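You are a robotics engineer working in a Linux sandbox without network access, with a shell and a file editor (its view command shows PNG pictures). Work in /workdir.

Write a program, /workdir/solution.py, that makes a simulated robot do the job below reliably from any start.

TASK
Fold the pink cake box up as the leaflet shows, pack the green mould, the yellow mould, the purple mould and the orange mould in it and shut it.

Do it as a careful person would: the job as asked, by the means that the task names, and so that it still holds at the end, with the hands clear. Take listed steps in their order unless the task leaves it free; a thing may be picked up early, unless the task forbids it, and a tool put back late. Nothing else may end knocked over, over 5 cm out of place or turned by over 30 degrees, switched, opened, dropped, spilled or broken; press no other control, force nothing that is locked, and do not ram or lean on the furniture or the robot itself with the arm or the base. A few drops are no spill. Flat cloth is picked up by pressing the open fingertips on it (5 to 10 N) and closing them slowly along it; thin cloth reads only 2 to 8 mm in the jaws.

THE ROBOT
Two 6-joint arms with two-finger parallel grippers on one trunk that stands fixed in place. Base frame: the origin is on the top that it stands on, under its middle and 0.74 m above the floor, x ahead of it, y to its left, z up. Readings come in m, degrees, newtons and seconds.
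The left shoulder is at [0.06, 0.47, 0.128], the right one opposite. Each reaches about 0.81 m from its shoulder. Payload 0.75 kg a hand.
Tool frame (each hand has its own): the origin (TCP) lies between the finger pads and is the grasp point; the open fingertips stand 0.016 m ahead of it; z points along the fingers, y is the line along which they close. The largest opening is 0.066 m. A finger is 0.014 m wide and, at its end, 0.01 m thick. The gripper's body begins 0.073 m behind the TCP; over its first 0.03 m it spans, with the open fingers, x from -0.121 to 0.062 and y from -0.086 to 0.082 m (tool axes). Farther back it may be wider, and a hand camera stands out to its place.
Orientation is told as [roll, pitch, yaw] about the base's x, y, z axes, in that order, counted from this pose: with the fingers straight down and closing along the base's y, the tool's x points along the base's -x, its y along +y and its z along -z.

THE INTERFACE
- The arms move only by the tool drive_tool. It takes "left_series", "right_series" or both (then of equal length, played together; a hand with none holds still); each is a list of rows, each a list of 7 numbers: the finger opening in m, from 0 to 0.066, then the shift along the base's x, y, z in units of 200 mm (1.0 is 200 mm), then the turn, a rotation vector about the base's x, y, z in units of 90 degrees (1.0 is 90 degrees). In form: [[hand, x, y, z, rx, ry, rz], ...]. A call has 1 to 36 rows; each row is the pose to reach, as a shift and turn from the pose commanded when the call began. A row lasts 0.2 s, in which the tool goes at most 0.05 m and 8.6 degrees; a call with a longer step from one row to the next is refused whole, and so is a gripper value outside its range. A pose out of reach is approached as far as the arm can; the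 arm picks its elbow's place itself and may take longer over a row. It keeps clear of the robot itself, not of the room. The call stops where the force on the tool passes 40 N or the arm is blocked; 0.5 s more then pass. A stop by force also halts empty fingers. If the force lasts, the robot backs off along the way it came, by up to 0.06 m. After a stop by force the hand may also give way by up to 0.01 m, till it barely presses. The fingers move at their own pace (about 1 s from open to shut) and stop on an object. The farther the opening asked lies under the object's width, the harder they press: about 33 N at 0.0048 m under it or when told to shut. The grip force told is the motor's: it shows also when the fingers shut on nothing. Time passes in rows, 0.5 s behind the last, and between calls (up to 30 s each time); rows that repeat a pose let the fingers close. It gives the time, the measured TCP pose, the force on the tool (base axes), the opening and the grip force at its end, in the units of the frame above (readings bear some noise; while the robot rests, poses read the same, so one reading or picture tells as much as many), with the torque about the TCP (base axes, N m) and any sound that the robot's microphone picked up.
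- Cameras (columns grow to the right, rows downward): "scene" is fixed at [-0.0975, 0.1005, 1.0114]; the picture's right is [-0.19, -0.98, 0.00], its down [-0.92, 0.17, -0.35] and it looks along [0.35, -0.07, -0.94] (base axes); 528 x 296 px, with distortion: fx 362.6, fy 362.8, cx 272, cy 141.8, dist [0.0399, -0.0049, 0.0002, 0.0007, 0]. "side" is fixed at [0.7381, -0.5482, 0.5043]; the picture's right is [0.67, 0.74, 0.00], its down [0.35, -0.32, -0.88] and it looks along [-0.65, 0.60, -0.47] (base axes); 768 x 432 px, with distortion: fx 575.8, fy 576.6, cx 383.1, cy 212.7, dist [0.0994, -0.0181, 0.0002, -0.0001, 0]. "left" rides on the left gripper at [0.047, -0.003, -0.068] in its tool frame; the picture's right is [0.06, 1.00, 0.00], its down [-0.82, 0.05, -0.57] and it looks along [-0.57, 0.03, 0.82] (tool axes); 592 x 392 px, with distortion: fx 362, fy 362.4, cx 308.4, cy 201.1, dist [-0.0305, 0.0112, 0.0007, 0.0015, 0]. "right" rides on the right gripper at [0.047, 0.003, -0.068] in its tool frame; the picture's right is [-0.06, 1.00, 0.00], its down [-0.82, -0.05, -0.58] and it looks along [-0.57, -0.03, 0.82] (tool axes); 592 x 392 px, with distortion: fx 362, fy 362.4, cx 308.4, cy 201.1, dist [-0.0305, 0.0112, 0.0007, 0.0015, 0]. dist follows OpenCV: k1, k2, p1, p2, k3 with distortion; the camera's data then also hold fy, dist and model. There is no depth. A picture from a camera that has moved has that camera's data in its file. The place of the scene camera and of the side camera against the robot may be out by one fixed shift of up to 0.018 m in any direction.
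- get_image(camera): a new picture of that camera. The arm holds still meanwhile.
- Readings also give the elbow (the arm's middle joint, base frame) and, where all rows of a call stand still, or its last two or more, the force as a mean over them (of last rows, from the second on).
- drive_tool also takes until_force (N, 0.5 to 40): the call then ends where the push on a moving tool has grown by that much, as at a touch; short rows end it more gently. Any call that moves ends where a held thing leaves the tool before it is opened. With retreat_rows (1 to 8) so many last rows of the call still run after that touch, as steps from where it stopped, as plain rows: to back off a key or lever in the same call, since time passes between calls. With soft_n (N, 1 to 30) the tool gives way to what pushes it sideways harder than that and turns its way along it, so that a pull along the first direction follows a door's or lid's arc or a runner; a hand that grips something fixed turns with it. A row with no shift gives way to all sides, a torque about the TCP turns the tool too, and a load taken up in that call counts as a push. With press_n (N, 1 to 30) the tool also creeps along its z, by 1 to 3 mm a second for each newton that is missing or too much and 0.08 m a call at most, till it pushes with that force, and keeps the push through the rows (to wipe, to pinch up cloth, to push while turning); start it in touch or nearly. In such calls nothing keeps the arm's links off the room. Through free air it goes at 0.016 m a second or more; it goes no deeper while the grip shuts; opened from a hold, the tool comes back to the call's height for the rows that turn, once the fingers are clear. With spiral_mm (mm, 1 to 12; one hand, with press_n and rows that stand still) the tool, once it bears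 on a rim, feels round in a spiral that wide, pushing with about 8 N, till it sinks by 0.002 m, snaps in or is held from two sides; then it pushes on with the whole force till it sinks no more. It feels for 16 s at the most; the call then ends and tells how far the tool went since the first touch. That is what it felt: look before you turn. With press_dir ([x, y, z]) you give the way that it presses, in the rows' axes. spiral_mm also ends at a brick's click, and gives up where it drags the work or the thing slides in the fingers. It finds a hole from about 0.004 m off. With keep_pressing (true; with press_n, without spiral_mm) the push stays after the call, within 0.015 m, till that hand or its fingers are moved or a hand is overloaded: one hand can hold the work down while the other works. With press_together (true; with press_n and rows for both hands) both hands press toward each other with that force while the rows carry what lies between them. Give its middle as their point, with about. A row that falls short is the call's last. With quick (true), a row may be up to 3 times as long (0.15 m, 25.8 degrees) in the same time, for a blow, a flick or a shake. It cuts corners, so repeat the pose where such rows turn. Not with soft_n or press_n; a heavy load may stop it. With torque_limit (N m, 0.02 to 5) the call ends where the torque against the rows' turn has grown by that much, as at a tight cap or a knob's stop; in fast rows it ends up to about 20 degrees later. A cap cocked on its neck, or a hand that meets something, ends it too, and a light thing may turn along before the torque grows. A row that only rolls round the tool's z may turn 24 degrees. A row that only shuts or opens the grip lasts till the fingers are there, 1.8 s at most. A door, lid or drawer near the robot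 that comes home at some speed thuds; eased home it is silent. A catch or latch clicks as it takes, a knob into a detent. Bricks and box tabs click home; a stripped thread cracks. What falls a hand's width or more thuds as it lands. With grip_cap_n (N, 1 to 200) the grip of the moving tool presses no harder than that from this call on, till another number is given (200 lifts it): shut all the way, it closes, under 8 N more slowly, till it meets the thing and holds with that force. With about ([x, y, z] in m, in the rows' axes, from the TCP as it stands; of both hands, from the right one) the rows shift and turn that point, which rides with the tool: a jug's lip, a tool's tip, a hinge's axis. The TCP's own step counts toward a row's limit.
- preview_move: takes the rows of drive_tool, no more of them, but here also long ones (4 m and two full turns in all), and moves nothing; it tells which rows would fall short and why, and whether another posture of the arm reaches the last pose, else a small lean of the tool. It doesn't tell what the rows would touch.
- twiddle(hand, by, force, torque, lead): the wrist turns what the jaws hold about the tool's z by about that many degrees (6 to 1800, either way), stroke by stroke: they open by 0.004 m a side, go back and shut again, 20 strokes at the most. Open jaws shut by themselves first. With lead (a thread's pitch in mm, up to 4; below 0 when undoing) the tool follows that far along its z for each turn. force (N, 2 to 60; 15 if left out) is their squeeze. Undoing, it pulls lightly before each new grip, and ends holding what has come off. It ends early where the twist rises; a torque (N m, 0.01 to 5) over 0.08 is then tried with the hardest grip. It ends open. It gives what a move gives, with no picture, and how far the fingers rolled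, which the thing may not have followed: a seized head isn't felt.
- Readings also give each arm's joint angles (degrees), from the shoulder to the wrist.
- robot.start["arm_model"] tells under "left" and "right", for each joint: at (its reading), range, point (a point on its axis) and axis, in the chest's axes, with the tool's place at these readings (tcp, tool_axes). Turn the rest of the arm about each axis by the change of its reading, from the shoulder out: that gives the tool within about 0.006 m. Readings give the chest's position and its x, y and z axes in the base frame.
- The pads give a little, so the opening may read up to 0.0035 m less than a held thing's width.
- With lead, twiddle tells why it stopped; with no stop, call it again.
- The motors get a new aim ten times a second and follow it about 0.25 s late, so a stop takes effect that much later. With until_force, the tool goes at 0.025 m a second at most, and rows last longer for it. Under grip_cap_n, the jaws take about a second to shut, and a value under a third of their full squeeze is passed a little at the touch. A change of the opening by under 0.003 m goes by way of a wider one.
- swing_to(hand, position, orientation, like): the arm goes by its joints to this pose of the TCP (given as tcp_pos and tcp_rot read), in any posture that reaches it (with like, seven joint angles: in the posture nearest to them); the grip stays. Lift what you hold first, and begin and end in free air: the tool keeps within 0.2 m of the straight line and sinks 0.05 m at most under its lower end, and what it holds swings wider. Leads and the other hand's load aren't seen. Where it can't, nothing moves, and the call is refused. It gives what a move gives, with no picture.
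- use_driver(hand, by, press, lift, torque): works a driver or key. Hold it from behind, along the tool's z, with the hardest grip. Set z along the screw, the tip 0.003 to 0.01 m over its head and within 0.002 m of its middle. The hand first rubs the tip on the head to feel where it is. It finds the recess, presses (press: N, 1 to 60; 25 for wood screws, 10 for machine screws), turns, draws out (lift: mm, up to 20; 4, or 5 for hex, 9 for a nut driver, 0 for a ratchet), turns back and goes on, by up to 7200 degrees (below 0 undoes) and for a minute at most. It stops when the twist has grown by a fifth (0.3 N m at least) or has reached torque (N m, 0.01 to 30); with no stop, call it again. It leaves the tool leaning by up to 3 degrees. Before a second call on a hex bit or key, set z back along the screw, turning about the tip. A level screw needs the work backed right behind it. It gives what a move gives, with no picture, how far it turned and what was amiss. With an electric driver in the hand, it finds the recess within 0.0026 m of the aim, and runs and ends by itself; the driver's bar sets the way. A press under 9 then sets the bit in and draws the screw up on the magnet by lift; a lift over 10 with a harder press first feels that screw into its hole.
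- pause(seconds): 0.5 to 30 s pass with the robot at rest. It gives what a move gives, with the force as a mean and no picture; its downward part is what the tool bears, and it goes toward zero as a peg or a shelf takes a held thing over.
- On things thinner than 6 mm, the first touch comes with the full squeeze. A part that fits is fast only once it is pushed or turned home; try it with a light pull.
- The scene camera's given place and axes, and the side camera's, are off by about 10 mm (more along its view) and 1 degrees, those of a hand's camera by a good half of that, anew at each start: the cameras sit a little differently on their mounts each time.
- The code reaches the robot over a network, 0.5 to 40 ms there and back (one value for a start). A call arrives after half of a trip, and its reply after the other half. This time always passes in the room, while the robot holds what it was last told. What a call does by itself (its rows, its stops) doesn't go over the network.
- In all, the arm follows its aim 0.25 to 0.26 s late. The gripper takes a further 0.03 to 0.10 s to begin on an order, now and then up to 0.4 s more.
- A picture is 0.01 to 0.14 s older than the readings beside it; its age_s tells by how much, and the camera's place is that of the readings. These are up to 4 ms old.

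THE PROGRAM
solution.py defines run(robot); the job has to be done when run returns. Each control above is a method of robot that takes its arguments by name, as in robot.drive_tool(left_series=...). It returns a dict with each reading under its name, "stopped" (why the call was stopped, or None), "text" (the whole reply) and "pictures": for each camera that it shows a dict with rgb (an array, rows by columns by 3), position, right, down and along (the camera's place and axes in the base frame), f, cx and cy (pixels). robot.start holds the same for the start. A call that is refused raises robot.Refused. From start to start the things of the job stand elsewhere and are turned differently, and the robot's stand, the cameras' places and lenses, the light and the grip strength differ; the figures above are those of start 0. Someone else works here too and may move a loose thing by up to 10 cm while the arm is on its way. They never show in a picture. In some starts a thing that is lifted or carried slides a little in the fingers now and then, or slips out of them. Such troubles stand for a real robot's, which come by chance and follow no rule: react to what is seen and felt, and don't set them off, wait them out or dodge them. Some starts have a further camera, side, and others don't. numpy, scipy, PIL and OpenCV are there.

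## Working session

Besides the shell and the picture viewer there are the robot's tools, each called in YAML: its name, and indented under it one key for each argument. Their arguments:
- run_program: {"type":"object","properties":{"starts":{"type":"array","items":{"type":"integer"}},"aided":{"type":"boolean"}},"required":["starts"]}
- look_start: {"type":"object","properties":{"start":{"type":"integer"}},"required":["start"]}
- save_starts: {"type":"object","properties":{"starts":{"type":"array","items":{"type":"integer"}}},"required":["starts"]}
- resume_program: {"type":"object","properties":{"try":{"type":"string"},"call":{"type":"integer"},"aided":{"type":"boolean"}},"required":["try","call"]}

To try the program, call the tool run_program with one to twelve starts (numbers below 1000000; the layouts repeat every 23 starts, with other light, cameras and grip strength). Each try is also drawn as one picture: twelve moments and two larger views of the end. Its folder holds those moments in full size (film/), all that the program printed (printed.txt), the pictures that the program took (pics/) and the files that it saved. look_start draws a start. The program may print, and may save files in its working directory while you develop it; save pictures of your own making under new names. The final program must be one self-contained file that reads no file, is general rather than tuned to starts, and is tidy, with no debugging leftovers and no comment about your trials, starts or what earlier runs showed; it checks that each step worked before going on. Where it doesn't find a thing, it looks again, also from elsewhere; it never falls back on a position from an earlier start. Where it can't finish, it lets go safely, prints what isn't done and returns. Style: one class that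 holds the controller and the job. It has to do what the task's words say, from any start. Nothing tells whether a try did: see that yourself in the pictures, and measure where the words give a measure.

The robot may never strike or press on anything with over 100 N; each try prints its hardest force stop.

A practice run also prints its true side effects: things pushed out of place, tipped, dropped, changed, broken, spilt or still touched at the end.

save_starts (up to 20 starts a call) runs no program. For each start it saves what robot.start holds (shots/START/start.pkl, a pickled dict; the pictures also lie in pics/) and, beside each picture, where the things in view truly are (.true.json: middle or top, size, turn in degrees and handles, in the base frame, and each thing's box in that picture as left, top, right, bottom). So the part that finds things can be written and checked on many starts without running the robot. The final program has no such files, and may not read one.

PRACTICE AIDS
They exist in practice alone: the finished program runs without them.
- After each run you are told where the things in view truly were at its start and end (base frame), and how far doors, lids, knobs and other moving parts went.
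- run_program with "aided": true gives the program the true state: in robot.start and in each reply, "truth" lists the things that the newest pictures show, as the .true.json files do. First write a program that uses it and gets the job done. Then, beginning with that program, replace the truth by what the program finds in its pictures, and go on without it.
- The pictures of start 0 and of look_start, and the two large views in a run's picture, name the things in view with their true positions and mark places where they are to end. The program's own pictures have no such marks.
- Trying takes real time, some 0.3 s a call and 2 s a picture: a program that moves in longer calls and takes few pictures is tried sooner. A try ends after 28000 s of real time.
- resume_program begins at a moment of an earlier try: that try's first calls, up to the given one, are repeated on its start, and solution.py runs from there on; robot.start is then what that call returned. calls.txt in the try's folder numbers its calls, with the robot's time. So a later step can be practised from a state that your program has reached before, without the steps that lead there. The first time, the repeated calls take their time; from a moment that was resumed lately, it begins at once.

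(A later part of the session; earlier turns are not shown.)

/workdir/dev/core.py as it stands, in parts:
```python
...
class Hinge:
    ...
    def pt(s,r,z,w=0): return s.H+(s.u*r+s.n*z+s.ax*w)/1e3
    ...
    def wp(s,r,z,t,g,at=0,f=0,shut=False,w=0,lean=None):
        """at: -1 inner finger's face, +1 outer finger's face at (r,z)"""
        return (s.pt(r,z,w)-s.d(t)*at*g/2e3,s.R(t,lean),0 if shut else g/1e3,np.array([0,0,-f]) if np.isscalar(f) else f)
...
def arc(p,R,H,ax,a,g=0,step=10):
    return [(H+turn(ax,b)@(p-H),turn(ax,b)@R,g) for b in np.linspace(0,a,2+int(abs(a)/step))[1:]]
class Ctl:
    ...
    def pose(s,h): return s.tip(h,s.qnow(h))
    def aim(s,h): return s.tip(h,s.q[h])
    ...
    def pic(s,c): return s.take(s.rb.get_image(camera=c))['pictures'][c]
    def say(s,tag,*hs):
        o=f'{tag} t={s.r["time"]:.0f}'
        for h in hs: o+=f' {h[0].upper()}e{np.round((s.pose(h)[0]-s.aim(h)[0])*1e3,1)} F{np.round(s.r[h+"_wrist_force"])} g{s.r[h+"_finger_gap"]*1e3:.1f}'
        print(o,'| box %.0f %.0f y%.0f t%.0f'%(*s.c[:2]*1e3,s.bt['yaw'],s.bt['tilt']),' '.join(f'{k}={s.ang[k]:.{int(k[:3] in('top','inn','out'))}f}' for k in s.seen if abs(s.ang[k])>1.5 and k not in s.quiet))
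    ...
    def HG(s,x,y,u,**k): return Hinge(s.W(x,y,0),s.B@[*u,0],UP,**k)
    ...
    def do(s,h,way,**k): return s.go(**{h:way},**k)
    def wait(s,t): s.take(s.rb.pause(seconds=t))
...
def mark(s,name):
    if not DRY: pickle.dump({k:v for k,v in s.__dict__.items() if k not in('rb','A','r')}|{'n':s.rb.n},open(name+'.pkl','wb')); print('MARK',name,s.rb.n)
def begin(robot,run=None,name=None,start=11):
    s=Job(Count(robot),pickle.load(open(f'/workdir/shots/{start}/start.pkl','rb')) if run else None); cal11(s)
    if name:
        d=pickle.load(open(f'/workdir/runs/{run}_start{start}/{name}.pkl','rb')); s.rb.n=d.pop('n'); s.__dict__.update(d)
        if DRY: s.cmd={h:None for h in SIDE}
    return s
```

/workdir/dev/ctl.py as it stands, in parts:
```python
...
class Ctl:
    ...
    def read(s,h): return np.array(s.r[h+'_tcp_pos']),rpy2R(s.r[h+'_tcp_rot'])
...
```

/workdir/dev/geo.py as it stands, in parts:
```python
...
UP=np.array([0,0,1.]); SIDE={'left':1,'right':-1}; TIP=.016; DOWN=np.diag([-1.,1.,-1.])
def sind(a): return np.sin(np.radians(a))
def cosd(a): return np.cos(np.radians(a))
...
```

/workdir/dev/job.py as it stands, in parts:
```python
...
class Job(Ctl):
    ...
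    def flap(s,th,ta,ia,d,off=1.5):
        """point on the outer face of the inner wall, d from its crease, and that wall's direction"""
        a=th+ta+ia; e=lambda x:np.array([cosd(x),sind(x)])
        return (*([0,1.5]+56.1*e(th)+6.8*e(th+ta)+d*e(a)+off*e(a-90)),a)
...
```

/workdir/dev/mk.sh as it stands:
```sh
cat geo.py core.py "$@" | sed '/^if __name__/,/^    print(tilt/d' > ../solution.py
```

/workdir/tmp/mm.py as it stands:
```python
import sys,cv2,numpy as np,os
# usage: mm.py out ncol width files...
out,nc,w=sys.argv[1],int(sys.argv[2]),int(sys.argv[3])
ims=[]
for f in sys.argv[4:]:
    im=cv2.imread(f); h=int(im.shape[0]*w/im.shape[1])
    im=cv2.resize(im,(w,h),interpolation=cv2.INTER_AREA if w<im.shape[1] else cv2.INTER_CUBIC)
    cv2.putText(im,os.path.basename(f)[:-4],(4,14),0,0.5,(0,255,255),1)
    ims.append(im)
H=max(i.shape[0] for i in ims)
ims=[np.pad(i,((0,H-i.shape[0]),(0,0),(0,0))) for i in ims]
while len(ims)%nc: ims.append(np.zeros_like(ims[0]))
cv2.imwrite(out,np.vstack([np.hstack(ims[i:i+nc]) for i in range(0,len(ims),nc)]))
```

resume_program:
  try: "047_start11"
  call: 125
  aided: true

```text
start 11: the program ran to its end; ended at 363 s after 24 calls; force stops 0; side effects: cake box front is still touched; picture: runs/048_start11/film.png
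truly, at the start (base frame, m): pink cake box middle [0.222, -0.118, 0.002], turned 89.0 degrees; mould middle [0.07, 0.339, 0.02], turned -129.0 degrees; pink cake box inside top [0.218, -0.118, 0.003], turned 89.0 degrees; mould middle [0.017, 0.274, 0.02], turned -122.0 degrees; mould middle [0.135, 0.286, 0.02], turned -115.0 degrees; mould middle [0.083, 0.221, 0.02], turned -108.0 degrees; pink cake box left inner wall middle [0.218, -0.317, 0.002], turned to 0.0 degrees (shut 90.0, open 0.0); pink cake box left front ear middle [0.3, -0.248, 0.002], turned to -0.0 degrees (shut 90.0, open 0.0); pink cake box left wall top middle [0.218, -0.286, 0.002], turned to 0.0 degrees (shut 90.0, open 0.0); pink cake box left outer wall middle [0.219, -0.255, 0.002], turned to -0.0 degrees (shut 90.0, open 0.0); small white board middle [0.076, 0.28, 0.005], turned -129.0 degrees; pink cake box right inner wall middle [0.226, 0.08, 0.002], turned to 0.0 degrees (shut 90.0, open 0.0); pink cake box left back ear middle [0.139, -0.245, 0.002], turned to 0.0 degrees (shut 90.0, open 0.0); pink cake box right wall top middle [0.225, 0.05, 0.002], turned to 0.0 degrees (shut 90.0, open 0.0); pink cake box front wall middle [0.304, -0.12, 0.002], turned to -0.0 degrees (shut 90.0, open 0.0); pink cake box right front ear middle [0.305, 0.009, 0.002], turned to -0.0 degrees (shut 90.0, open 0.0)
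truly, at the end (base frame, m): pink cake box middle [0.231, -0.143, 0.002], turned 80.0 degrees; mould middle [0.07, 0.339, 0.02], turned -129.0 degrees; pink cake box inside top [0.227, -0.142, 0.003], turned 80.0 degrees; mould middle [0.017, 0.274, 0.02], turned -122.0 degrees; mould middle [0.135, 0.286, 0.02], turned -115.0 degrees; pink cake box front wall middle [0.284, -0.152, 0.029], turned to 91.2 degrees (shut 90.0, open 0.0); pink cake box right inner wall middle [0.255, -0.014, 0.066], turned to 33.0 degrees (shut 90.0, open 0.0); pink cake box left front ear middle [0.265, -0.279, 0.028], turned to -11.2 degrees (shut 90.0, open 0.0); pink cake box right wall top middle [0.258, 0.004, 0.043], turned to 57.2 degrees (shut 90.0, open 0.0); pink cake box right front ear middle [0.28, -0.044, 0.028], turned to 88.3 degrees (shut 90.0, open 0.0); pink cake box right outer wall middle [0.255, -0.016, 0.02], turned to 42.0 degrees (shut 90.0, open 0.0); pink cake box left outer wall middle [0.207, -0.277, 0.002], turned to 0.0 degrees (shut 90.0, open 0.0); pink cake box left wall top middle [0.201, -0.308, 0.002], turned to 0.6 degrees (shut 90.0, open 0.0); pink cake box left back ear middle [0.133, -0.232, 0.025], turned to 87.2 degrees (shut 90.0, open 0.0); pink cake box back wall middle [0.151, -0.128, 0.002], turned to 0.0 degrees (shut 90.0, open 0.0); pink cake box left inner wall middle [0.195, -0.338, 0.002], turned to 0.3 degrees (shut 90.0, open 0.0)
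truly, parts that move: pink cake box left inner wall turns from 90 (shut) to 0 (open) degrees: 0 at the start, 0 to 0.3 on the way, 0.3 at the end; pink cake box left front ear turns from 90 (shut) to 0 (open) degrees: -0 at the start, -11.2 to -0 on the way, -11.2 at the end; pink cake box left wall top turns from 90 (shut) to 0 (open) degrees: 0 at the start, 0 to 0.6 on the way, 0.6 at the end; pink cake box left outer wall turns from 90 (shut) to 0 (open) degrees: -0 at the start, -0 to 0.1 on the way, 0 at the end; pink cake box right inner wall turns from 90 (shut) to 0 (open) degrees: 0 at the start, 0 to 60.1 on the way, 33 at the end; pink cake box left back ear turns from 90 (shut) to 0 (open) degrees: 0 at the start, 0 to 87.2 on the way, 87.2 at the end; pink cake box right wall top turns from 90 (shut) to 0 (open) degrees: 0 at the start, 0 to 100.2 on the way, 57.2 at the end; pink cake box front wall turns from 90 (shut) to 0 (open) degrees: -0 at the start, -0 to 91.3 on the way, 91.2 at the end
free t=333 | box 236 -139 y80 t0 front=88 outer+=51.9 top+=57.2 inner+=33.0
grabbed t=339 Re[-1.2 -1.4 -1.5] F[ 0.  0. 11.] g2.5 | box 234 -140 y80 t0 front=90 outer+=51.7 top+=57.2 inner+=33.0
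    roll left (8, 5, 'fear+')
over t=344 Le[0.4 0.7 0.3] F[-7. 18. -2.] g64.4 | box 232 -142 y80 t0 front=91 outer+=51.9 top+=57.3 inner+=33.0
MARK over 135
down t=345 Le[1.1 1.3 2.1] F[-7. 18. -1.] g64.5 | box 232 -142 y80 t0 front=91 outer+=51.9 top+=76.8 inner+=37.1
down t=346 Le[ 2.1  1.9 10.4] F[-8. 21.  6.] g55.8 | box 232 -142 y80 t0 front=91 outer+=55.4 top+=80.5 inner+=35.5
down t=347 Le[ 3.2  0.1 19. ] F[-7. 20. 12.] g48.4 | box 232 -142 y80 t0 front=91 outer+=56.0 top+=84.0 inner+=31.3
down t=348 Le[ 2.8 -2.3 27.2] F[-3. 10. 21.] g42.7 | box 232 -142 y80 t0 front=91 outer+=55.7 top+=88.6 inner+=25.9
down t=349 Le[ 2.8 -3.8 31.8] F[ 2. -2. 21.] g37.5 | box 232 -142 y80 t0 front=91 outer+=55.5 top+=90.4 inner+=23.8
MARK down 140
squeezed t=351 Le[ 2.5 -9.9 41.6] F[  3. -11.  24.] g12.1 | box 232 -142 y80 t0 front=91 outer+=38.4 top+=94.8 inner+=26.2
MARK squeezed 141
ease t=352 Le[-0.1 -0.   0.3] F[-7. 18.  1.] g10.9 | box 232 -142 y80 t0 front=91 outer+=37.0 top+=85.5 inner+=37.2
ease t=355 Le[ 0.6  1.6 -1.2] F[ 2. -3.  7.] g13.9 | box 232 -142 y80 t0 front=91 outer+=37.3 top+=82.7 inner+=40.5
ease t=357 Le[ 1.1  1.2 -1.3] F[-5. 13.  2.] g15.1 | box 232 -142 y80 t0 front=91 outer+=37.8 top+=82.5 inner+=40.6
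ease t=360 Le[ 1.6  2.  -2.8] F[  6. -17.   9.] g19.2 | box 232 -143 y80 t0 front=91 outer+=38.5 top+=81.1 inner+=41.7
MARK eased 145
open t=361 | box 231 -143 y80 t0 front=91 outer+=38.9 top+=72.6 inner+=39.6
  !! joint margin left -7.7
away t=363 | box 231 -143 y80 t0 front=91 outer+=42.0 top+=57.2 inner+=33.0
MARK roll 149
```

```bash
cd /workdir/dev; cat > e15.py <<'E'
def run(robot):
    s=begin(robot,'044','over'); s.quiet=('fear-','bear-','bear+','lid','fear+','front')
    k=1; h=L; F=s.HG(0,108.2*k,(0,k),side=k,lean=0)
    def D(a,t,out,ta=100,f=0):
        r,z,a=s.flap(90,ta,a-90-ta,47); g=min(64,(1.5+out-r)*cosd(t)+(58-z)*sind(t)); return F.wp(r,z,t,g,-1,f=f)
    down=[D(190,0,14,f=1),D(205,0,8,f=2),D(220,3,3,f=2),D(235,6,0,f=2)]
    for w in down: s.do(h,[w],v=.03); s.say('down',h)
    s.wait(8); s.say('held',h); mark(s,'held')
    for w in(D(245,10,0,85),D(255,11,0,72)): s.do(h,[w],v=.03); s.say('down',h)
    mark(s,'down'); w=D(270,11,0,70); s.do(h,[(*w[:2],0)],hold=3); s.say('squeezed',h); mark(s,'squeezed')
    g=s.r['left_finger_gap']-.003; p=s.pose(h)[0]; Q=w[1]
    s.do(h,[(p,Q,g,-3*UP)],hold=1); s.say('ease',h)
    for i in range(3):
        s.do(h,[(p,Q,g+x*.0031,-3*UP) for x in np.linspace(i,i+1,9)[1:]]); s.say('ease',h)
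    mark(s,'eased'); s.do(L,[(p,Q,.04)]); s.say('open'); s.do(L,[(p+[0,0,.06],Q,.04)]); s.pic('left'); s.say('away'); mark(s,'roll')
E
sh mk.sh job.py e15.py; python3 dry.py | grep -v ' t='
```

```text
  !! joint margin left -1.6
27.200000000000006 15
```

resume_program:
  try: "044_start11"
  call: 107
  aided: true

```text
start 11: the program ran to its end; ended at 338 s after 15 calls; force stops 0; side effects: cake box front is still touched; picture: runs/049_start11/film.png
truly, at the start (base frame, m): pink cake box middle [0.222, -0.118, 0.002], turned 89.0 degrees; mould middle [0.07, 0.339, 0.02], turned -129.0 degrees; pink cake box inside top [0.218, -0.118, 0.003], turned 89.0 degrees; mould middle [0.017, 0.274, 0.02], turned -122.0 degrees; mould middle [0.135, 0.286, 0.02], turned -115.0 degrees; mould middle [0.083, 0.221, 0.02], turned -108.0 degrees; pink cake box left inner wall middle [0.218, -0.317, 0.002], turned to 0.0 degrees (shut 90.0, open 0.0); pink cake box left front ear middle [0.3, -0.248, 0.002], turned to -0.0 degrees (shut 90.0, open 0.0); pink cake box left wall top middle [0.218, -0.286, 0.002], turned to 0.0 degrees (shut 90.0, open 0.0); pink cake box left outer wall middle [0.219, -0.255, 0.002], turned to -0.0 degrees (shut 90.0, open 0.0); small white board middle [0.076, 0.28, 0.005], turned -129.0 degrees; pink cake box right inner wall middle [0.226, 0.08, 0.002], turned to 0.0 degrees (shut 90.0, open 0.0); pink cake box left back ear middle [0.139, -0.245, 0.002], turned to 0.0 degrees (shut 90.0, open 0.0); pink cake box right wall top middle [0.225, 0.05, 0.002], turned to 0.0 degrees (shut 90.0, open 0.0); pink cake box front wall middle [0.304, -0.12, 0.002], turned to -0.0 degrees (shut 90.0, open 0.0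); pink cake box right front ear middle [0.305, 0.009, 0.002], turned to -0.0 degrees (shut 90.0, open 0.0)
truly, at the end (base frame, m): pink cake box middle [0.239, -0.139, 0.002], turned 83.0 degrees; mould middle [0.07, 0.339, 0.02], turned -129.0 degrees; pink cake box inside top [0.236, -0.139, 0.003], turned 83.0 degrees; mould middle [0.017, 0.274, 0.02], turned -122.0 degrees; mould middle [0.135, 0.286, 0.02], turned -115.0 degrees; mould middle [0.083, 0.221, 0.02], turned -108.0 degrees; pink cake box right inner wall middle [0.254, -0.024, 0.061], turned to 67.7 degrees (shut 90.0, open 0.0); pink cake box right wall top middle [0.257, 0.002, 0.05], turned to 43.6 degrees (shut 90.0, open 0.0); pink cake box front wall middle [0.292, -0.146, 0.029], turned to 91.7 degrees (shut 90.0, open 0.0); pink cake box left front ear middle [0.281, -0.273, 0.028], turned to -11.2 degrees (shut 90.0, open 0.0); pink cake box right outer wall middle [0.255, -0.014, 0.024], turned to 52.0 degrees (shut 90.0, open 0.0); pink cake box left outer wall middle [0.222, -0.275, 0.002], turned to 0.6 degrees (shut 90.0, open 0.0); pink cake box left wall top middle [0.218, -0.306, 0.002], turned to 0.6 degrees (shut 90.0, open 0.0); pink cake box left back ear middle [0.146, -0.234, 0.025], turned to 87.2 degrees (shut 90.0, open 0.0); pink cake box back wall middle [0.158, -0.129, 0.002], turned to -0.0 degrees (shut 90.0, open 0.0); pink cake box left inner wall middle [0.215, -0.336, 0.003], turned to 0.3 degrees (shut 90.0, open 0.0)
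truly, parts that move: pink cake box left inner wall turns from 90 (shut) to 0 (open) degrees: 0 at the start, 0 to 0.3 on the way, 0.3 at the end; pink cake box left front ear turns from 90 (shut) to 0 (open) degrees: -0 at the start, -11.2 to -0 on the way, -11.2 at the end; pink cake box left wall top turns from 90 (shut) to 0 (open) degrees: 0 at the start, 0 to 0.7 on the way, 0.6 at the end; pink cake box left outer wall turns from 90 (shut) to 0 (open) degrees: -0 at the start, -0 to 0.6 on the way, 0.6 at the end; pink cake box right inner wall turns from 90 (shut) to 0 (open) degrees: 0 at the start, 0 to 117 on the way, 67.7 at the end; pink cake box left back ear turns from 90 (shut) to 0 (open) degrees: 0 at the start, 0 to 87.2 on the way, 87.2 at the end; pink cake box right wall top turns from 90 (shut) to 0 (open) degrees: 0 at the start, 0 to 80.7 on the way, 43.6 at the end; pink cake box front wall turns from 90 (shut) to 0 (open) degrees: -0 at the start, -0 to 91.8 on the way, 91.7 at the end
down t=310 Le[ 2.7  2.7 -2.3] F[-5. 17.  0.] g63.8 | box 240 -137 y83 t0 outer+=90.0 top+=68.5 inner+=41.7
down t=311 Le[ 0.9  1.  -2.5] F[ 3. -5.  5.] g59.1 | box 240 -137 y83 t0 outer+=89.8 top+=69.6 inner+=54.9
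down t=312 Le[-0.  -0.5 -0.1] F[-6. 17.  1.] g49.7 | box 240 -137 y83 t0 outer+=87.0 top+=80.7 inner+=54.7
down t=314 Le[-0.7 -0.2 -1.3] F[-4. 15.  2.] g38.0 | box 240 -138 y83 t0 outer+=87.8 top+=78.5 inner+=73.9
held t=322 Le[-1.  -1.8 -2.7] F[ 0. -2.  3.] g40.2 | box 240 -138 y83 t0 outer+=88.1 top+=77.4 inner+=73.6
MARK held 112
down t=324 Le[-1.5 -2.3  0.7] F[-6. 17. -1.] g36.9 | box 240 -139 y83 t0 outer+=88.1 top+=74.7 inner+=82.5
down t=325 Le[-1.9 -1.1  1. ] F[  8. -23.  -0.] g32.4 | box 240 -139 y83 t0 outer+=88.8 top+=74.4 inner+=92.3
MARK down 114
squeezed t=326 Le[-2.2 -5.7  5.6] F[  6. -20.  -0.] g13.8 | box 240 -139 y83 t0 outer+=90.5 top+=62.7 inner+=117.0
MARK squeezed 115
ease t=327 Le[0.8 0.4 0.5] F[-5. 20.  4.] g14.8 | box 241 -138 y83 t1 outer+=90.5 top+=63.8 inner+=116.0
ease t=330 Le[ 0.7  0.1 -0.1] F[-5. 14.  2.] g15.2 | box 240 -139 y83 t0 outer+=90.4 top+=64.2 inner+=115.6
ease t=333 Le[-1.8 -0.3 -3.8] F[-5. 10.  3.] g16.3 | box 240 -140 y83 t0 outer+=90.4 top+=64.3 inner+=115.4
ease t=336 Le[-1.9 -1.3 -5.1] F[  4. -11.   3.] g19.7 | box 240 -140 y83 t0 outer+=90.2 top+=65.4 inner+=111.5
MARK eased 119
open t=336 | box 240 -140 y83 t0 outer+=88.9 top+=64.0 inner+=101.6
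away t=338 | box 239 -139 y83 t0 outer+=52.0 top+=43.6 inner+=67.7
MARK roll 122
```

```bash
cd /workdir/dev; python3 - <<'E'
t=open('e15.py').read()
t=t.replace(",'front')\n",")\n    G=s.HG(54.1,-50,(1,0)); p,Q=s.aim(R); s.do(R,[(*arc(p,Q,G.pt(0,1.5),G.ax,-3.5)[-1],-8*UP)],hold=2); s.pic('scene'); s.say('eased front'); mark(s,'over')\n")
open('e15.py','w').write(t)
E
sh mk.sh job.py e15.py; python3 dry.py | grep -v ' t='
```

```text
  !! joint margin left -1.6
30.800000000000004 17
```

resume_program:
  try: "044_start11"
  call: 107
  aided: true

```text
start 11: the program ran to its end; ended at 338 s after 17 calls; force stops 0; side effects: cake box front is still touched; picture: runs/050_start11/film.png
truly, at the start (base frame, m): pink cake box middle [0.222, -0.118, 0.002], turned 89.0 degrees; mould middle [0.07, 0.339, 0.02], turned -129.0 degrees; pink cake box inside top [0.218, -0.118, 0.003], turned 89.0 degrees; mould middle [0.017, 0.274, 0.02], turned -122.0 degrees; mould middle [0.135, 0.286, 0.02], turned -115.0 degrees; mould middle [0.083, 0.221, 0.02], turned -108.0 degrees; pink cake box left inner wall middle [0.218, -0.317, 0.002], turned to 0.0 degrees (shut 90.0, open 0.0); pink cake box left front ear middle [0.3, -0.248, 0.002], turned to -0.0 degrees (shut 90.0, open 0.0); pink cake box left wall top middle [0.218, -0.286, 0.002], turned to 0.0 degrees (shut 90.0, open 0.0); pink cake box left outer wall middle [0.219, -0.255, 0.002], turned to -0.0 degrees (shut 90.0, open 0.0); small white board middle [0.076, 0.28, 0.005], turned -129.0 degrees; pink cake box right inner wall middle [0.226, 0.08, 0.002], turned to 0.0 degrees (shut 90.0, open 0.0); pink cake box left back ear middle [0.139, -0.245, 0.002], turned to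 0.0 degrees (shut 90.0, open 0.0); pink cake box right wall top middle [0.225, 0.05, 0.002], turned to 0.0 degrees (shut 90.0, open 0.0); pink cake box front wall middle [0.304, -0.12, 0.002], turned to -0.0 degrees (shut 90.0, open 0.0); pink cake box right front ear middle [0.305, 0.009, 0.002], turned to -0.0 degrees (shut 90.0, open 0.0)
truly, at the end (base frame, m): pink cake box middle [0.244, -0.137, 0.002], turned 82.0 degrees; pink cake box inside top [0.24, -0.137, 0.003], turned 82.0 degrees; mould middle [0.017, 0.274, 0.02], turned -122.0 degrees; mould middle [0.135, 0.286, 0.02], turned -115.0 degrees; mould middle [0.083, 0.221, 0.02], turned -108.0 degrees; pink cake box right wall top middle [0.258, -0.033, 0.058], turned to 79.5 degrees (shut 90.0, open 0.0); pink cake box front wall middle [0.298, -0.145, 0.029], turned to 87.5 degrees (shut 90.0, open 0.0); pink cake box right inner wall middle [0.257, -0.037, 0.031], turned to 99.7 degrees (shut 90.0, open 0.0); pink cake box right outer wall middle [0.258, -0.03, 0.03], turned to 89.6 degrees (shut 90.0, open 0.0); pink cake box left front ear middle [0.286, -0.272, 0.028], turned to -11.2 degrees (shut 90.0, open 0.0); pink cake box left outer wall middle [0.226, -0.272, 0.002], turned to 0.5 degrees (shut 90.0, open 0.0); pink cake box left wall top middle [0.221, -0.304, 0.002], turned to 0.6 degrees (shut 90.0, open 0.0); pink cake box left back ear middle [0.15, -0.232, 0.025], turned to 87.2 degrees (shut 90.0, open 0.0); pink cake box left inner wall middle [0.217, -0.334, 0.003], turned to 0.3 degrees (shut 90.0, open 0.0); pink cake box back wall middle [0.162, -0.126, 0.002], turned to 0.0 degrees (shut 90.0, open 0.0); pink cake box right lid wing middle [0.098, 0.001, 0.002], turned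 to 1.1 degrees (shut 90.0, open 0.0)
truly, parts that move: pink cake box left inner wall turns from 90 (shut) to 0 (open) degrees: 0 at the start, 0 to 0.3 on the way, 0.3 at the end; pink cake box left front ear turns from 90 (shut) to 0 (open) degrees: -0 at the start, -11.2 to -0 on the way, -11.2 at the end; pink cake box left wall top turns from 90 (shut) to 0 (open) degrees: 0 at the start, 0 to 0.7 on the way, 0.6 at the end; pink cake box left outer wall turns from 90 (shut) to 0 (open) degrees: -0 at the start, -0 to 0.6 on the way, 0.5 at the end; pink cake box right inner wall turns from 90 (shut) to 0 (open) degrees: 0 at the start, 0 to 111.4 on the way, 99.7 at the end; pink cake box left back ear turns from 90 (shut) to 0 (open) degrees: 0 at the start, 0 to 87.2 on the way, 87.2 at the end; pink cake box right wall top turns from 90 (shut) to 0 (open) degrees: 0 at the start, 0 to 99.3 on the way, 79.5 at the end; pink cake box front wall turns from 90 (shut) to 0 (open) degrees: -0 at the start, -0 to 91.8 on the way, 87.5 at the end
eased front t=310 | box 240 -138 y83 t3 front=92 outer+=90.1 top+=67.6 inner+=17.7
MARK over 109
down t=311 Le[3.5 0.9 1.8] F[ 2. -2.  5.] g64.1 | box 240 -138 y83 t3 front=92 outer+=89.9 top+=69.6 inner+=37.8
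down t=312 Le[ 1.1  0.4 -0.4] F[ 2. -2.  4.] g59.1 | box 240 -138 y83 t0 front=88 outer+=89.2 top+=83.0 inner+=37.5
down t=313 Le[ 0.1 -0.2 -0.3] F[-7. 17.  0.] g49.4 | box 240 -138 y83 t0 front=88 outer+=88.0 top+=95.1 inner+=38.4
down t=314 Le[-0.2 -1.5  0.7] F[-6. 18.  2.] g38.5 | box 240 -138 y83 t0 front=88 outer+=89.9 top+=99.3 inner+=47.4
held t=323 Le[-2.3 -2.3 -0.7] F[-4. 10. -0.] g40.6 | box 240 -137 y83 t0 front=88 outer+=90.3 top+=98.9 inner+=46.4
MARK held 114
down t=324 Le[-1.4 -2.2  1.5] F[-7. 20. -1.] g36.7 | box 241 -138 y83 t0 front=88 outer+=90.3 top+=99.3 inner+=53.9
down t=325 Le[-1.7 -2.8  4.3] F[  8. -22.  -1.] g30.2 | box 241 -137 y83 t0 front=88 outer+=89.2 top+=95.8 inner+=64.5
MARK down 116
squeezed t=327 Le[ 0.9 -3.6  9.6] F[  4. -14.   3.] g13.1 | box 242 -137 y83 t0 front=88 outer+=90.5 top+=68.6 inner+=111.4
MARK squeezed 117
ease t=328 Le[1.9 0.1 0.6] F[-8. 22.  2.] g14.5 | box 243 -137 y82 t0 front=88 outer+=90.5 top+=71.9 inner+=108.3
ease t=331 Le[2.  0.1 0.4] F[-4. 12.  2.] g14.5 | box 244 -137 y82 t0 front=88 outer+=90.5 top+=72.3 inner+=107.8
ease t=333 Le[ 2.   0.5 -1.8] F[-5. 16.  1.] g16.0 | box 244 -137 y82 t0 front=88 outer+=90.4 top+=78.5 inner+=101.7
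  NOTE heard: click, click
ease t=336 Le[ 2.7  0.5 -3.7] F[-8. 20. -1.] g19.3 | box 244 -137 y82 t0 front=88 outer+=89.6 top+=79.5 inner+=99.7
MARK eased 121
open t=336 | box 244 -137 y82 t0 front=88 outer+=89.6 top+=79.5 inner+=99.7
away t=338 | box 244 -137 y82 t0 front=88 outer+=89.6 top+=79.5 inner+=99.7
MARK roll 124
```

```bash
cd /workdir; cp dev/e15.py dev/latch_ok.py; grep -h -E '^(top|90|pinched|swept)' runs/036_start11/printed.txt runs/035_start11/printed.txt | cut -c1-200; python3 tmp/mm.py tmp/v.png 4 400 $(for i in $(seq 0 22); do echo shots/$i/pics/000_scene.png; done)
```

```text
(no output)
```

View /workdir/tmp/v.png

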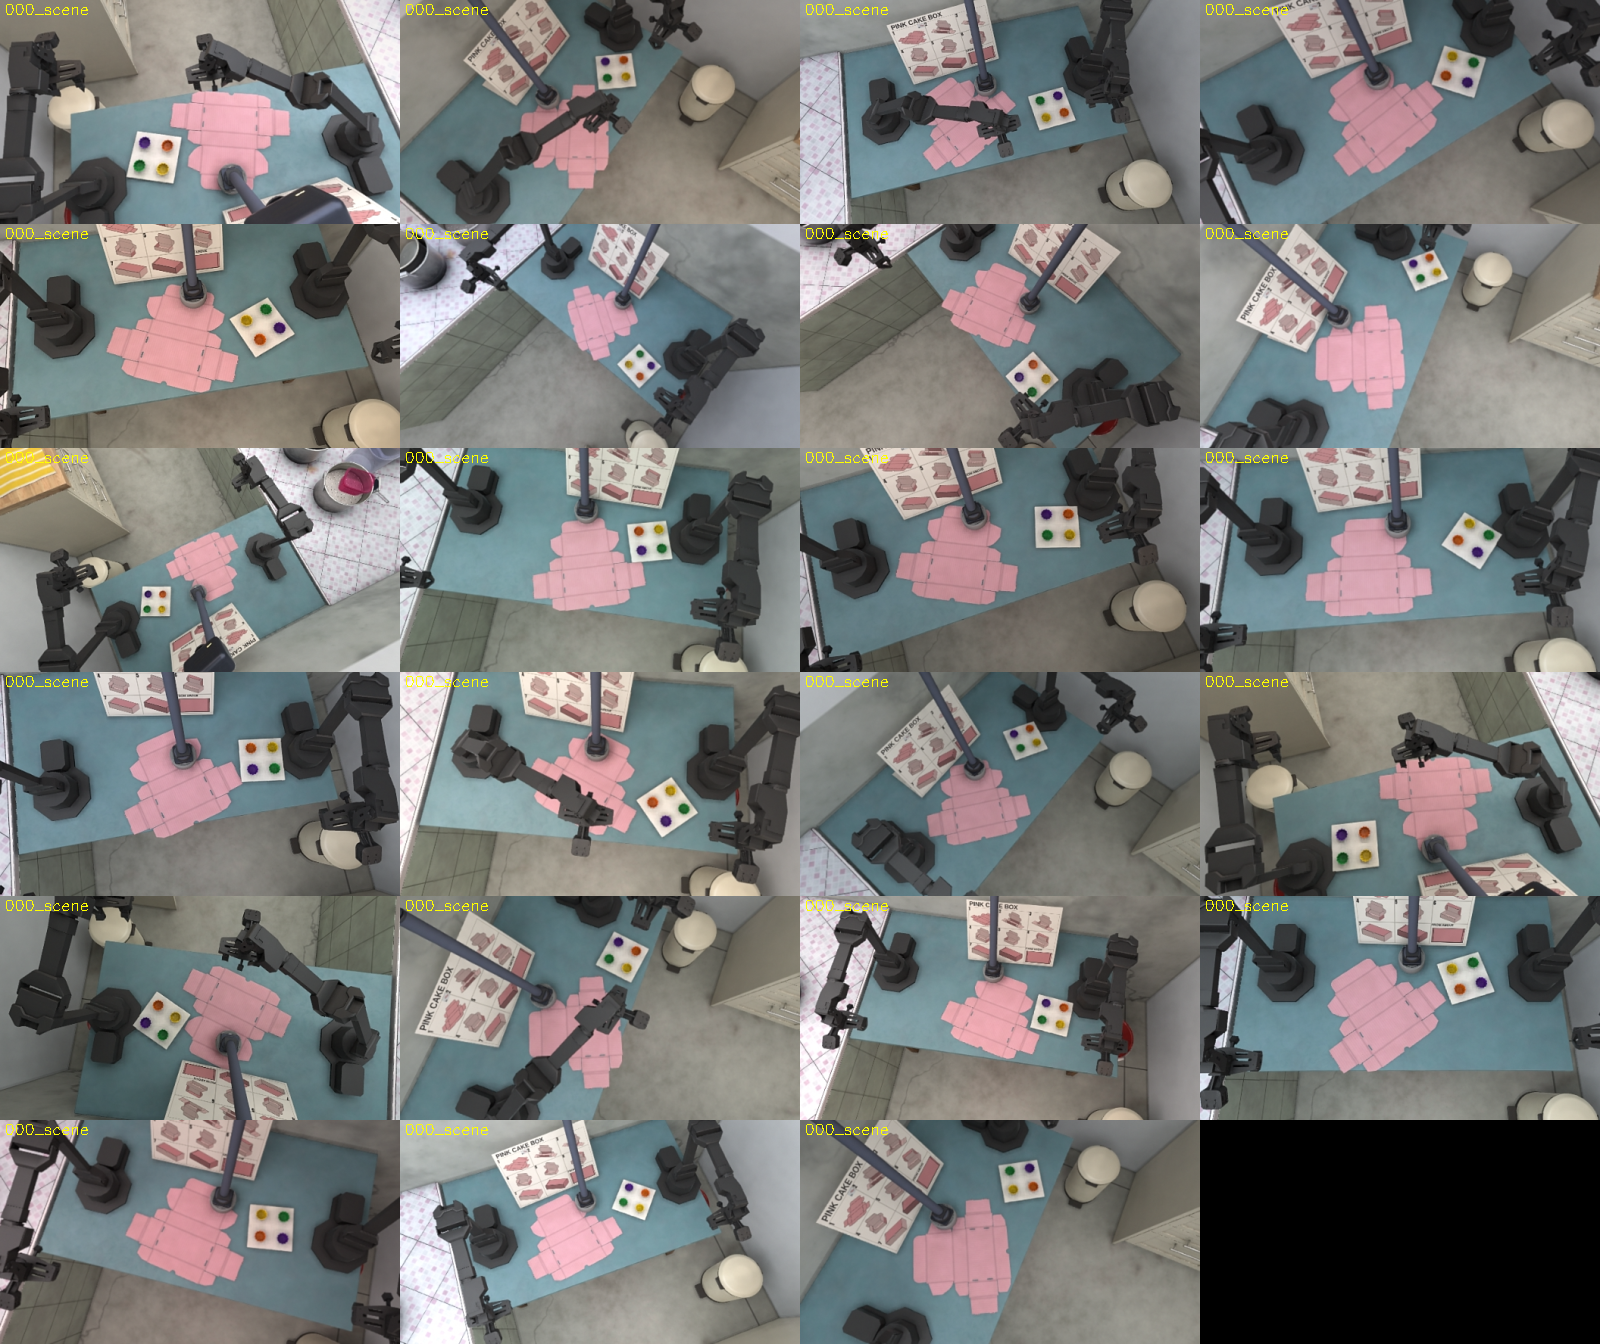

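```bash
cd /workdir/dev; cat vis.py edge.py fitk.py; cut -c1-170 ../runs/036_start11/printed.txt | head; cut -c1-170 ../runs/035_start11/printed.txt | head -12
```

```text
from kin import *
def camR(pic): return Rot.from_matrix(np.c_[pic['right'],pic['down'],pic['along']]).as_matrix()
def proj(pic,P,R=None,t=None):
    R=camR(pic) if R is None else R; t=np.asarray(pic['position']) if t is None else t
    X=(np.asarray(P)-t)@R; z=np.maximum(X[...,2],1e-4); x=X[...,0]/z; y=X[...,1]/z
    k1,k2,p1,p2,k3=pic['dist']; r=np.minimum(x*x+y*y,2.5); f=1+k1*r+k2*r*r+k3*r**3
    return np.stack([pic['f']*(x*f+2*p1*x*y+p2*(r+2*x*x))+pic['cx'],pic['fy']*(y*f+p1*(r+2*y*y)+2*p2*x*y)+pic['cy']],-1)
PIV={'back wall':(-.0541,0),'front wall':(.0541,0),'left back ear':(-.0826,-.105),'right back ear':(-.0826,.105),'left front ear':(.0826,-.105),'right front ear':(.0826,.105),
'left inner wall':(0,-.1711),'right inner wall':(0,.1711),'left outer wall':(0,-.1082),'right outer wall':(0,.1082),'left wall top':(0,-.1643),'right wall top':(0,.1643)}
def truepose(truths):
    A=[];B=[]
    for tr in truths:
        for t in tr:
            n=t['name'][14:]
            if n in PIV: A.append(PIV[n]);B.append(t['pivot'][:2])
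            if t['name']=='pink cake box': A.append((0,0));B.append(t['centre'][:2])
    U=np.unique(np.c_[A,B],axis=0);A=U[:,:2];B=U[:,2:]
    a=A-A.mean(0);b=B-B.mean(0); th=np.arctan2((a[:,0]*b[:,1]-a[:,1]*b[:,0]).sum(),(a*b).sum())
    R=Rz(np.degrees(th)); return np.r_[B.mean(0)-R[:2,:2]@A.mean(0),0],R
def rect(pic,c,B,R=None,t=None,res=0.0005,z=0.003,xr=(-.28,.13),yr=(-.25,.25)):
    X,Y=np.meshgrid(np.arange(*xr,res),np.arange(*yr,res),indexing='ij')
    P=np.stack([X,Y,np.full_like(X,z)],-1)@B.T+c
    uv=proj(pic,P,R,t).astype(np.float32)
    return cv2.remap(pic['rgb'],uv[...,0],uv[...,1],cv2.INTER_CUBIC)
from vis import *
from scipy.ndimage import map_coordinates
half=[(100.5,0),(103.5,7.3),(110.5,10.5),(110.5,105),(108.3,105)]
mid=[(107,130),(93,154),(61.5,154),(57.7,150.5),(57.7,105),(54,105),(55.6,112),(55.6,164.5),(51.5,164.5),(49,226.5),(39,226.5),(37.5,229.3),(19.5,229.3),(18,226.5)]
half+=mid+[(-x,y) for x,y in mid[::-1]]
half+=[(-108.3,105),(-110.5,105),(-110.5,97),(-113,97),(-113.7,104),(-117,112),(-123,119.5),(-136,130),(-157,143),(-191,143),(-209,97.5),(-215,97.5),(-215,93),(-247,93),(-256,90.5),(-262.5,84),(-265,75),(-265,0)]
half=np.array(half)/1000; OUT=np.r_[half,half[-2:0:-1]*[1,-1]]
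def samples(poly,step=.003,minlen=.008):
    P=[];N=[];I=[]
    for i,(a,b) in enumerate(zip(poly,np.roll(poly,-1,0))):
        L=np.linalg.norm(b-a)
        if L<minlen: continue
        d=(b-a)/L
        for s in np.arange(.002,L-.0015,step): P.append(a+d*s);N.append([d[1],-d[0]]);I.append(i)
    return np.array(P),np.array(N),np.array(I)
SP,SN,SI=samples(OUT)
for sx in(1,-1):
    for sy in(1,-1):
        a,b,c=samples(np.array([(17,99),(17,103.7),(40,103.7),(40,99)])/1000,.002,.004)
        SP=np.r_[SP,a*[sx,sy]];SN=np.r_[SN,b*[sx,sy]];SI=np.r_[SI,c+1000]
def pinkness(rgb):
    f=rgb.astype(np.float32); return cv2.GaussianBlur(f[...,0]-f[...,1],(0,0),.6)
def dark(rgb): return cv2.dilate((cv2.morphologyEx((rgb.max(-1)<85).astype(np.uint8),cv2.MORPH_OPEN,np.ones((11,11)))),np.ones((11,11)))>0
def find(f,m,uv,n,w):
    s=np.arange(-w-2,w+2.01,.5); G=uv[:,None]+n[:,None]*s[None,:,None]
    v=map_coordinates(f,[G[...,1],G[...,0]],order=1,cval=np.nan); bad=map_coordinates(m.astype(np.float32),[G[...,1],G[...,0]],order=1,cval=1)>0
    g=v[:,:-4]-v[:,4:]; g[np.isnan(g)|bad[:,2:-2]]=0; g*=np.exp(-.5*(s[2:-2]/(1.5*w))**2)
    k=np.clip(g.argmax(1),1,g.shape[1]-2); i=np.arange(len(k)); a,b,c=g[i,k-1],g[i,k],g[i,k+1]
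    off=s[2:-2][k]+.25*(a-c)/np.minimum(a-2*b+c,-1e-6)
    return off,(b>14)&(a>0)&(c>0)&(np.abs(off)<w)
def refine(pic,c,B,R,t,ws=(14,8,5,3,3),prior=(.05,.02)):
    f=pinkness(pic['rgb']);m=dark(pic['rgb']);P=np.c_[SP,np.full(len(SP),.003)]@B.T+c;N=np.c_[SN,np.zeros(len(SN))]@B.T
    for w in ws:
        uv=proj(pic,P,R,t); T=np.cross([0,0,1],N); tg=proj(pic,P+T*1e-3,R,t)-uv; n=np.c_[tg[:,1],-tg[:,0]]; n/=np.linalg.norm(n,axis=1)[:,None]+1e-9
        n*=np.sign(((proj(pic,P+N*1e-3,R,t)-uv)*n).sum(1))[:,None]
        off,ok=find(f,m,uv,n,w); ok&=((P-t)@R[:,2]>.02); tgt=(uv+n*off[:,None])[ok]; n=n[ok]
        if ok.sum()<20: return R,t,9,0,None,None
        for it in range(6):
            fun=lambda x:((proj(pic,P[ok],rv(x[:3])@R,t+x[3:])-tgt)*n).sum(1)
            r=fun(np.zeros(6)); J=np.stack([(fun(e*1e-5)-r)/1e-5 for e in np.eye(6)],1)
            W=1/(1+(r/max(.4,w/4*.7**it))**2); H=J.T@(J*W[:,None])
            x=-np.linalg.solve(H+np.diag([1/.01**2]*3+[1/.003**2]*3)*(1 if w>3 else .01),J.T@(W*r)); R=rv(x[:3])@R;t=t+x[3:]
    return R,t,np.median(np.abs(r)),ok.sum(),H,(ok,r)
if __name__=='__main__':
    old=pickle.load(open('al.pkl','rb'));k=0;out=[];res={}
    for run in('006_start9','006_start11'):
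        d=pickle.load(open(f'../runs/{run}/log.pkl','rb')); L=d['log']; c,B=truepose([l['truth'] for l in L])
        for i,l in enumerate(L):
            x=old[k][2];k+=1;p=l['pic']
            R,t,e,n,H,rr=refine(p,c,B,rv(x[:3])@camR(p),p['position']+x[3:],ws=(8,5,3,3,3))
            out.append(dict(run=run,h=l['h'],R=R,t=t,e=e,n=n,H=H,r=l['r'],Rc=camR(p),tc=p['position'],cmd=(l['p'],l['R'])))
            if rr:
                for s,v in zip(SI[rr[0]],rr[1]): res.setdefault(s,[]).append(v)
    pickle.dump(out,open('poses.pkl','wb'))
    np.set_printoptions(precision=1,suppress=True,linewidth=200)
    for o in out[::4]:
        h=o['h'];r=o['r'];Rt=rpy2R(r[h+'_tcp_rot']);pt=np.array(r[h+'_tcp_pos'])
        dR=o['R']@o['Rc'].T; tip=o['t']+dR@(pt-o['tc'])
        print(h[0],o['n'],'%.2f'%o['e'],'rot',np.degrees(logR(dR)),'tool',np.degrees(Rt.T@logR(dR)),'tcp',(tip-pt)*1e3,'sag',(pt-o['cmd'][0])*1e3,np.array(r[h+'_joint angles'])[J6].round(0))
    print({int(k):round(float(np.median(v)),1) for k,v in sorted(res.items()) if abs(np.median(v))>.25})
from edge import *
from scipy.optimize import least_squares
np.set_printoptions(precision=2,suppress=True,linewidth=200)
out=pickle.load(open('poses.pkl','rb'))
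def grav(K,q):
    p,R,P,A=K.fk(q,True)
    ms=[(1,.79,P[1]+.74*(P[2]-P[1])),(2,.32,P[2]+.53*(P[3]-P[2])),(3,.41,.5*(P[3]+P[4])),(4,.115,P[4]+.047*R[:,2]),(5,.6,p+R@[-.028,0,-.095])]
    return np.array([sum(A[j]@np.cross(c-P[j],[0,0,-9.81*m]) for k,m,c in ms if k>=j) for j in range(6)])
for run in('006_start9','006_start11'):
  st=pickle.load(open(f'../runs/{run}/log.pkl','rb'))['start']
  for h in('right','left'):
    K=Kin(st,h); O=[o for o in out if o['run']==run and o['h']==h and o['n']>120 and o['e']<.45]
    rows=[]
    for o in O:
        r=o['r'];q=np.radians(np.array(r[h+'_joint angles'])[J6]); p,R,P,A=K.fk(q,True); tau=grav(K,q)
        y=np.r_[logR(o['R']@o['Rc'].T),o['t']-o['tc']]
        Jq=np.r_[A.T,np.cross(A,o['tc']-P).T]; Jc=np.block([[R,np.zeros((3,3))],[np.zeros((3,3)),R]])
        C=np.linalg.inv(o['H'])*1.0**2+np.diag([.002**2]*3+[.0005**2]*3); W=np.linalg.cholesky(np.linalg.inv(C)).T
        qc,_=K.ik(*o['cmd'],q)
        rows.append((y,Jq,Jc,tau,W,q,qc,p-np.array(r[h+'_tcp_pos']),o['tc']-p))
    print(run,h,len(O),'fk err mm',np.abs([r[7] for r in rows]).max(0)*1e3)
    for name in('off','off+flex','off+flex+lash','off+flex+lash+cyc'):
        Ms=[];sg=[]
        for y,Jq,Jc,tau,W,q,qc,_,_ in rows:
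            M=[Jq,Jc];sg=[.03]*6+[.02]*3+[.008]*3
            if 'flex' in name: M.append(Jq*tau); sg+=[.03]*6
            if 'lash' in name: M.append(Jq*np.tanh(tau/.03)); sg+=[.01]*6
            if 'cyc' in name: M+=[Jq*np.sin(q),Jq*np.cos(q)]; sg+=[.01]*12
            Ms.append(np.hstack(M))
        A=np.vstack([r[4]@M for r,M in zip(rows,Ms)]+[np.diag(1/np.array(sg))]); b=np.r_[np.concatenate([r[4]@r[0] for r in rows]),np.zeros(len(sg))]
        x=np.linalg.lstsq(A,b,rcond=None)[0]; E=np.array([r[0]-M@x for r,M in zip(rows,Ms)])
        Et=np.array([e[3:]+np.cross(e[:3],-r[8]) for e,r in zip(E,rows)])
        print(' ',name,'chi %.2f'%np.sqrt(np.mean((A@x-b)**2)),'rot',np.degrees(E[:,:3].std(0)),'tcp',Et.std(0)*1e3)
        if name in('off+flex',): print('     off',np.degrees(x[:6]),'cam',np.degrees(x[6:9]),x[9:12]*1e3,'rest',np.degrees(x[12:]))
    D=np.degrees([r[5]-r[6] for r in rows]); T=np.array([r[3] for r in rows])
    print('   q-qc mean',D.mean(0),'std',D.std(0),'tau mean',T.mean(0),'slope',np.array([np.polyfit(T[:,j],D[:,j],1)[0] for j in range(1,6)]))
140 (52, 16, 'back')
144 (52, 5, 'back')
146 (51, 0, 'back')
148 (49, -3, 'table')
140 t=234 Re[ 0.6 -0.1  1.2] F[ 0. -1. 10.] g2.5 | box 246 -135 y83 t0 front=138 fear+=-3 fear-=-3 bear-=87
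143 t=235 Re[ 0.8 -0.2  1.6] F[ 1.  0. 11.] g2.5 | box 246 -135 y83 t0 front=141 fear+=-7 fear-=-7 bear-=87
146 t=236 Re[ 1.1 -0.2  2.1] F[ 2.  1. 12.] g2.6 | box 246 -135 y83 t0 front=143 fear+=-12 fear-=-12 bear-=87
149 t=237 Re[ 1.6 -0.5  2.5] F[ 3. -4. 12.] g2.8 | box 246 -135 y83 t0 front=146 fear+=-18 fear-=-18 bear-=87
152 t=238 Re[ 1.3 -0.4  6. ] F[-0. -6. 22.] g2.8 | box 246 -135 y83 t2 front=147 back=2 fear+=-22 fear-=-22 bear-=87
held t=250 Re[ 1.2 -0.2  6.2] F[-0. -6. 22.] g2.8 | box 246 -135 y83 t2 front=147 back=2 fear+=-24 fear-=-24 bear-=87
138 t=119 Re[-1.8  3.6  5. ] F[-4. -1. 15.] g2.7 | box 246 -136 y84 t0 front=138 fear+=-2 fear-=-2 bear-=87
138 t=211 Re[-1.6  4.1  3.8] F[-2.  0. 12.] g2.7 | box 247 -136 y84 t0 front=140 fear+=-7 fear-=-7 bear-=87
rest t=218 Re[2.8 3.2 0.9] F[-1. -0.  0.] g29.9 | box 246 -135 y84 t0 front=83 fear+=-1 fear-=-1 bear-=87
rest t=229 Re[2.5 2.7 0.5] F[-1. -0.  1.] g29.9 | box 246 -135 y84 t0 front=83 fear+=-1 fear-=-1 bear-=87
MARK long 67
138 f t=233 Re[-1.   0.3 -0.2] F[-1.  3. 22.] g2.6 | box 246 -131 y83 t0 front=139 fear+=-4 fear-=-4 bear-=87
press t=234 Re[ 0.8 -0.1 -1.6] F[2. 0. 7.] g8.4 | box 246 -131 y83 t0 front=140 fear+=-7 fear-=-7 bear-=87
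press t=235 Re[-3.2 -3.3 -7.1] F[ 0. -1. -3.] g18.2 | box 221 -128 y81 t0 front=116 bear-=87
press t=236 Re[-3.9 -5.6 -7.1] F[-1. -2. -3.] g26.1 | box 206 -126 y80 t0 front=92 bear-=87
press t=237 Re[-1.5 -4.9 -4.8] F[ 1.  0. 12.] g26.3 | box 203 -126 y80 t0 front=91 bear-=87
  STOP stopped in row 7 (right hand): the held thing left the tool; the commanded pose is no
back t=251 Re[ -8.2  -0.5 -11.3] F[0. 2. 7.] g9.0 | box 212 -126 y83 t0 front=125 bear-=87
```

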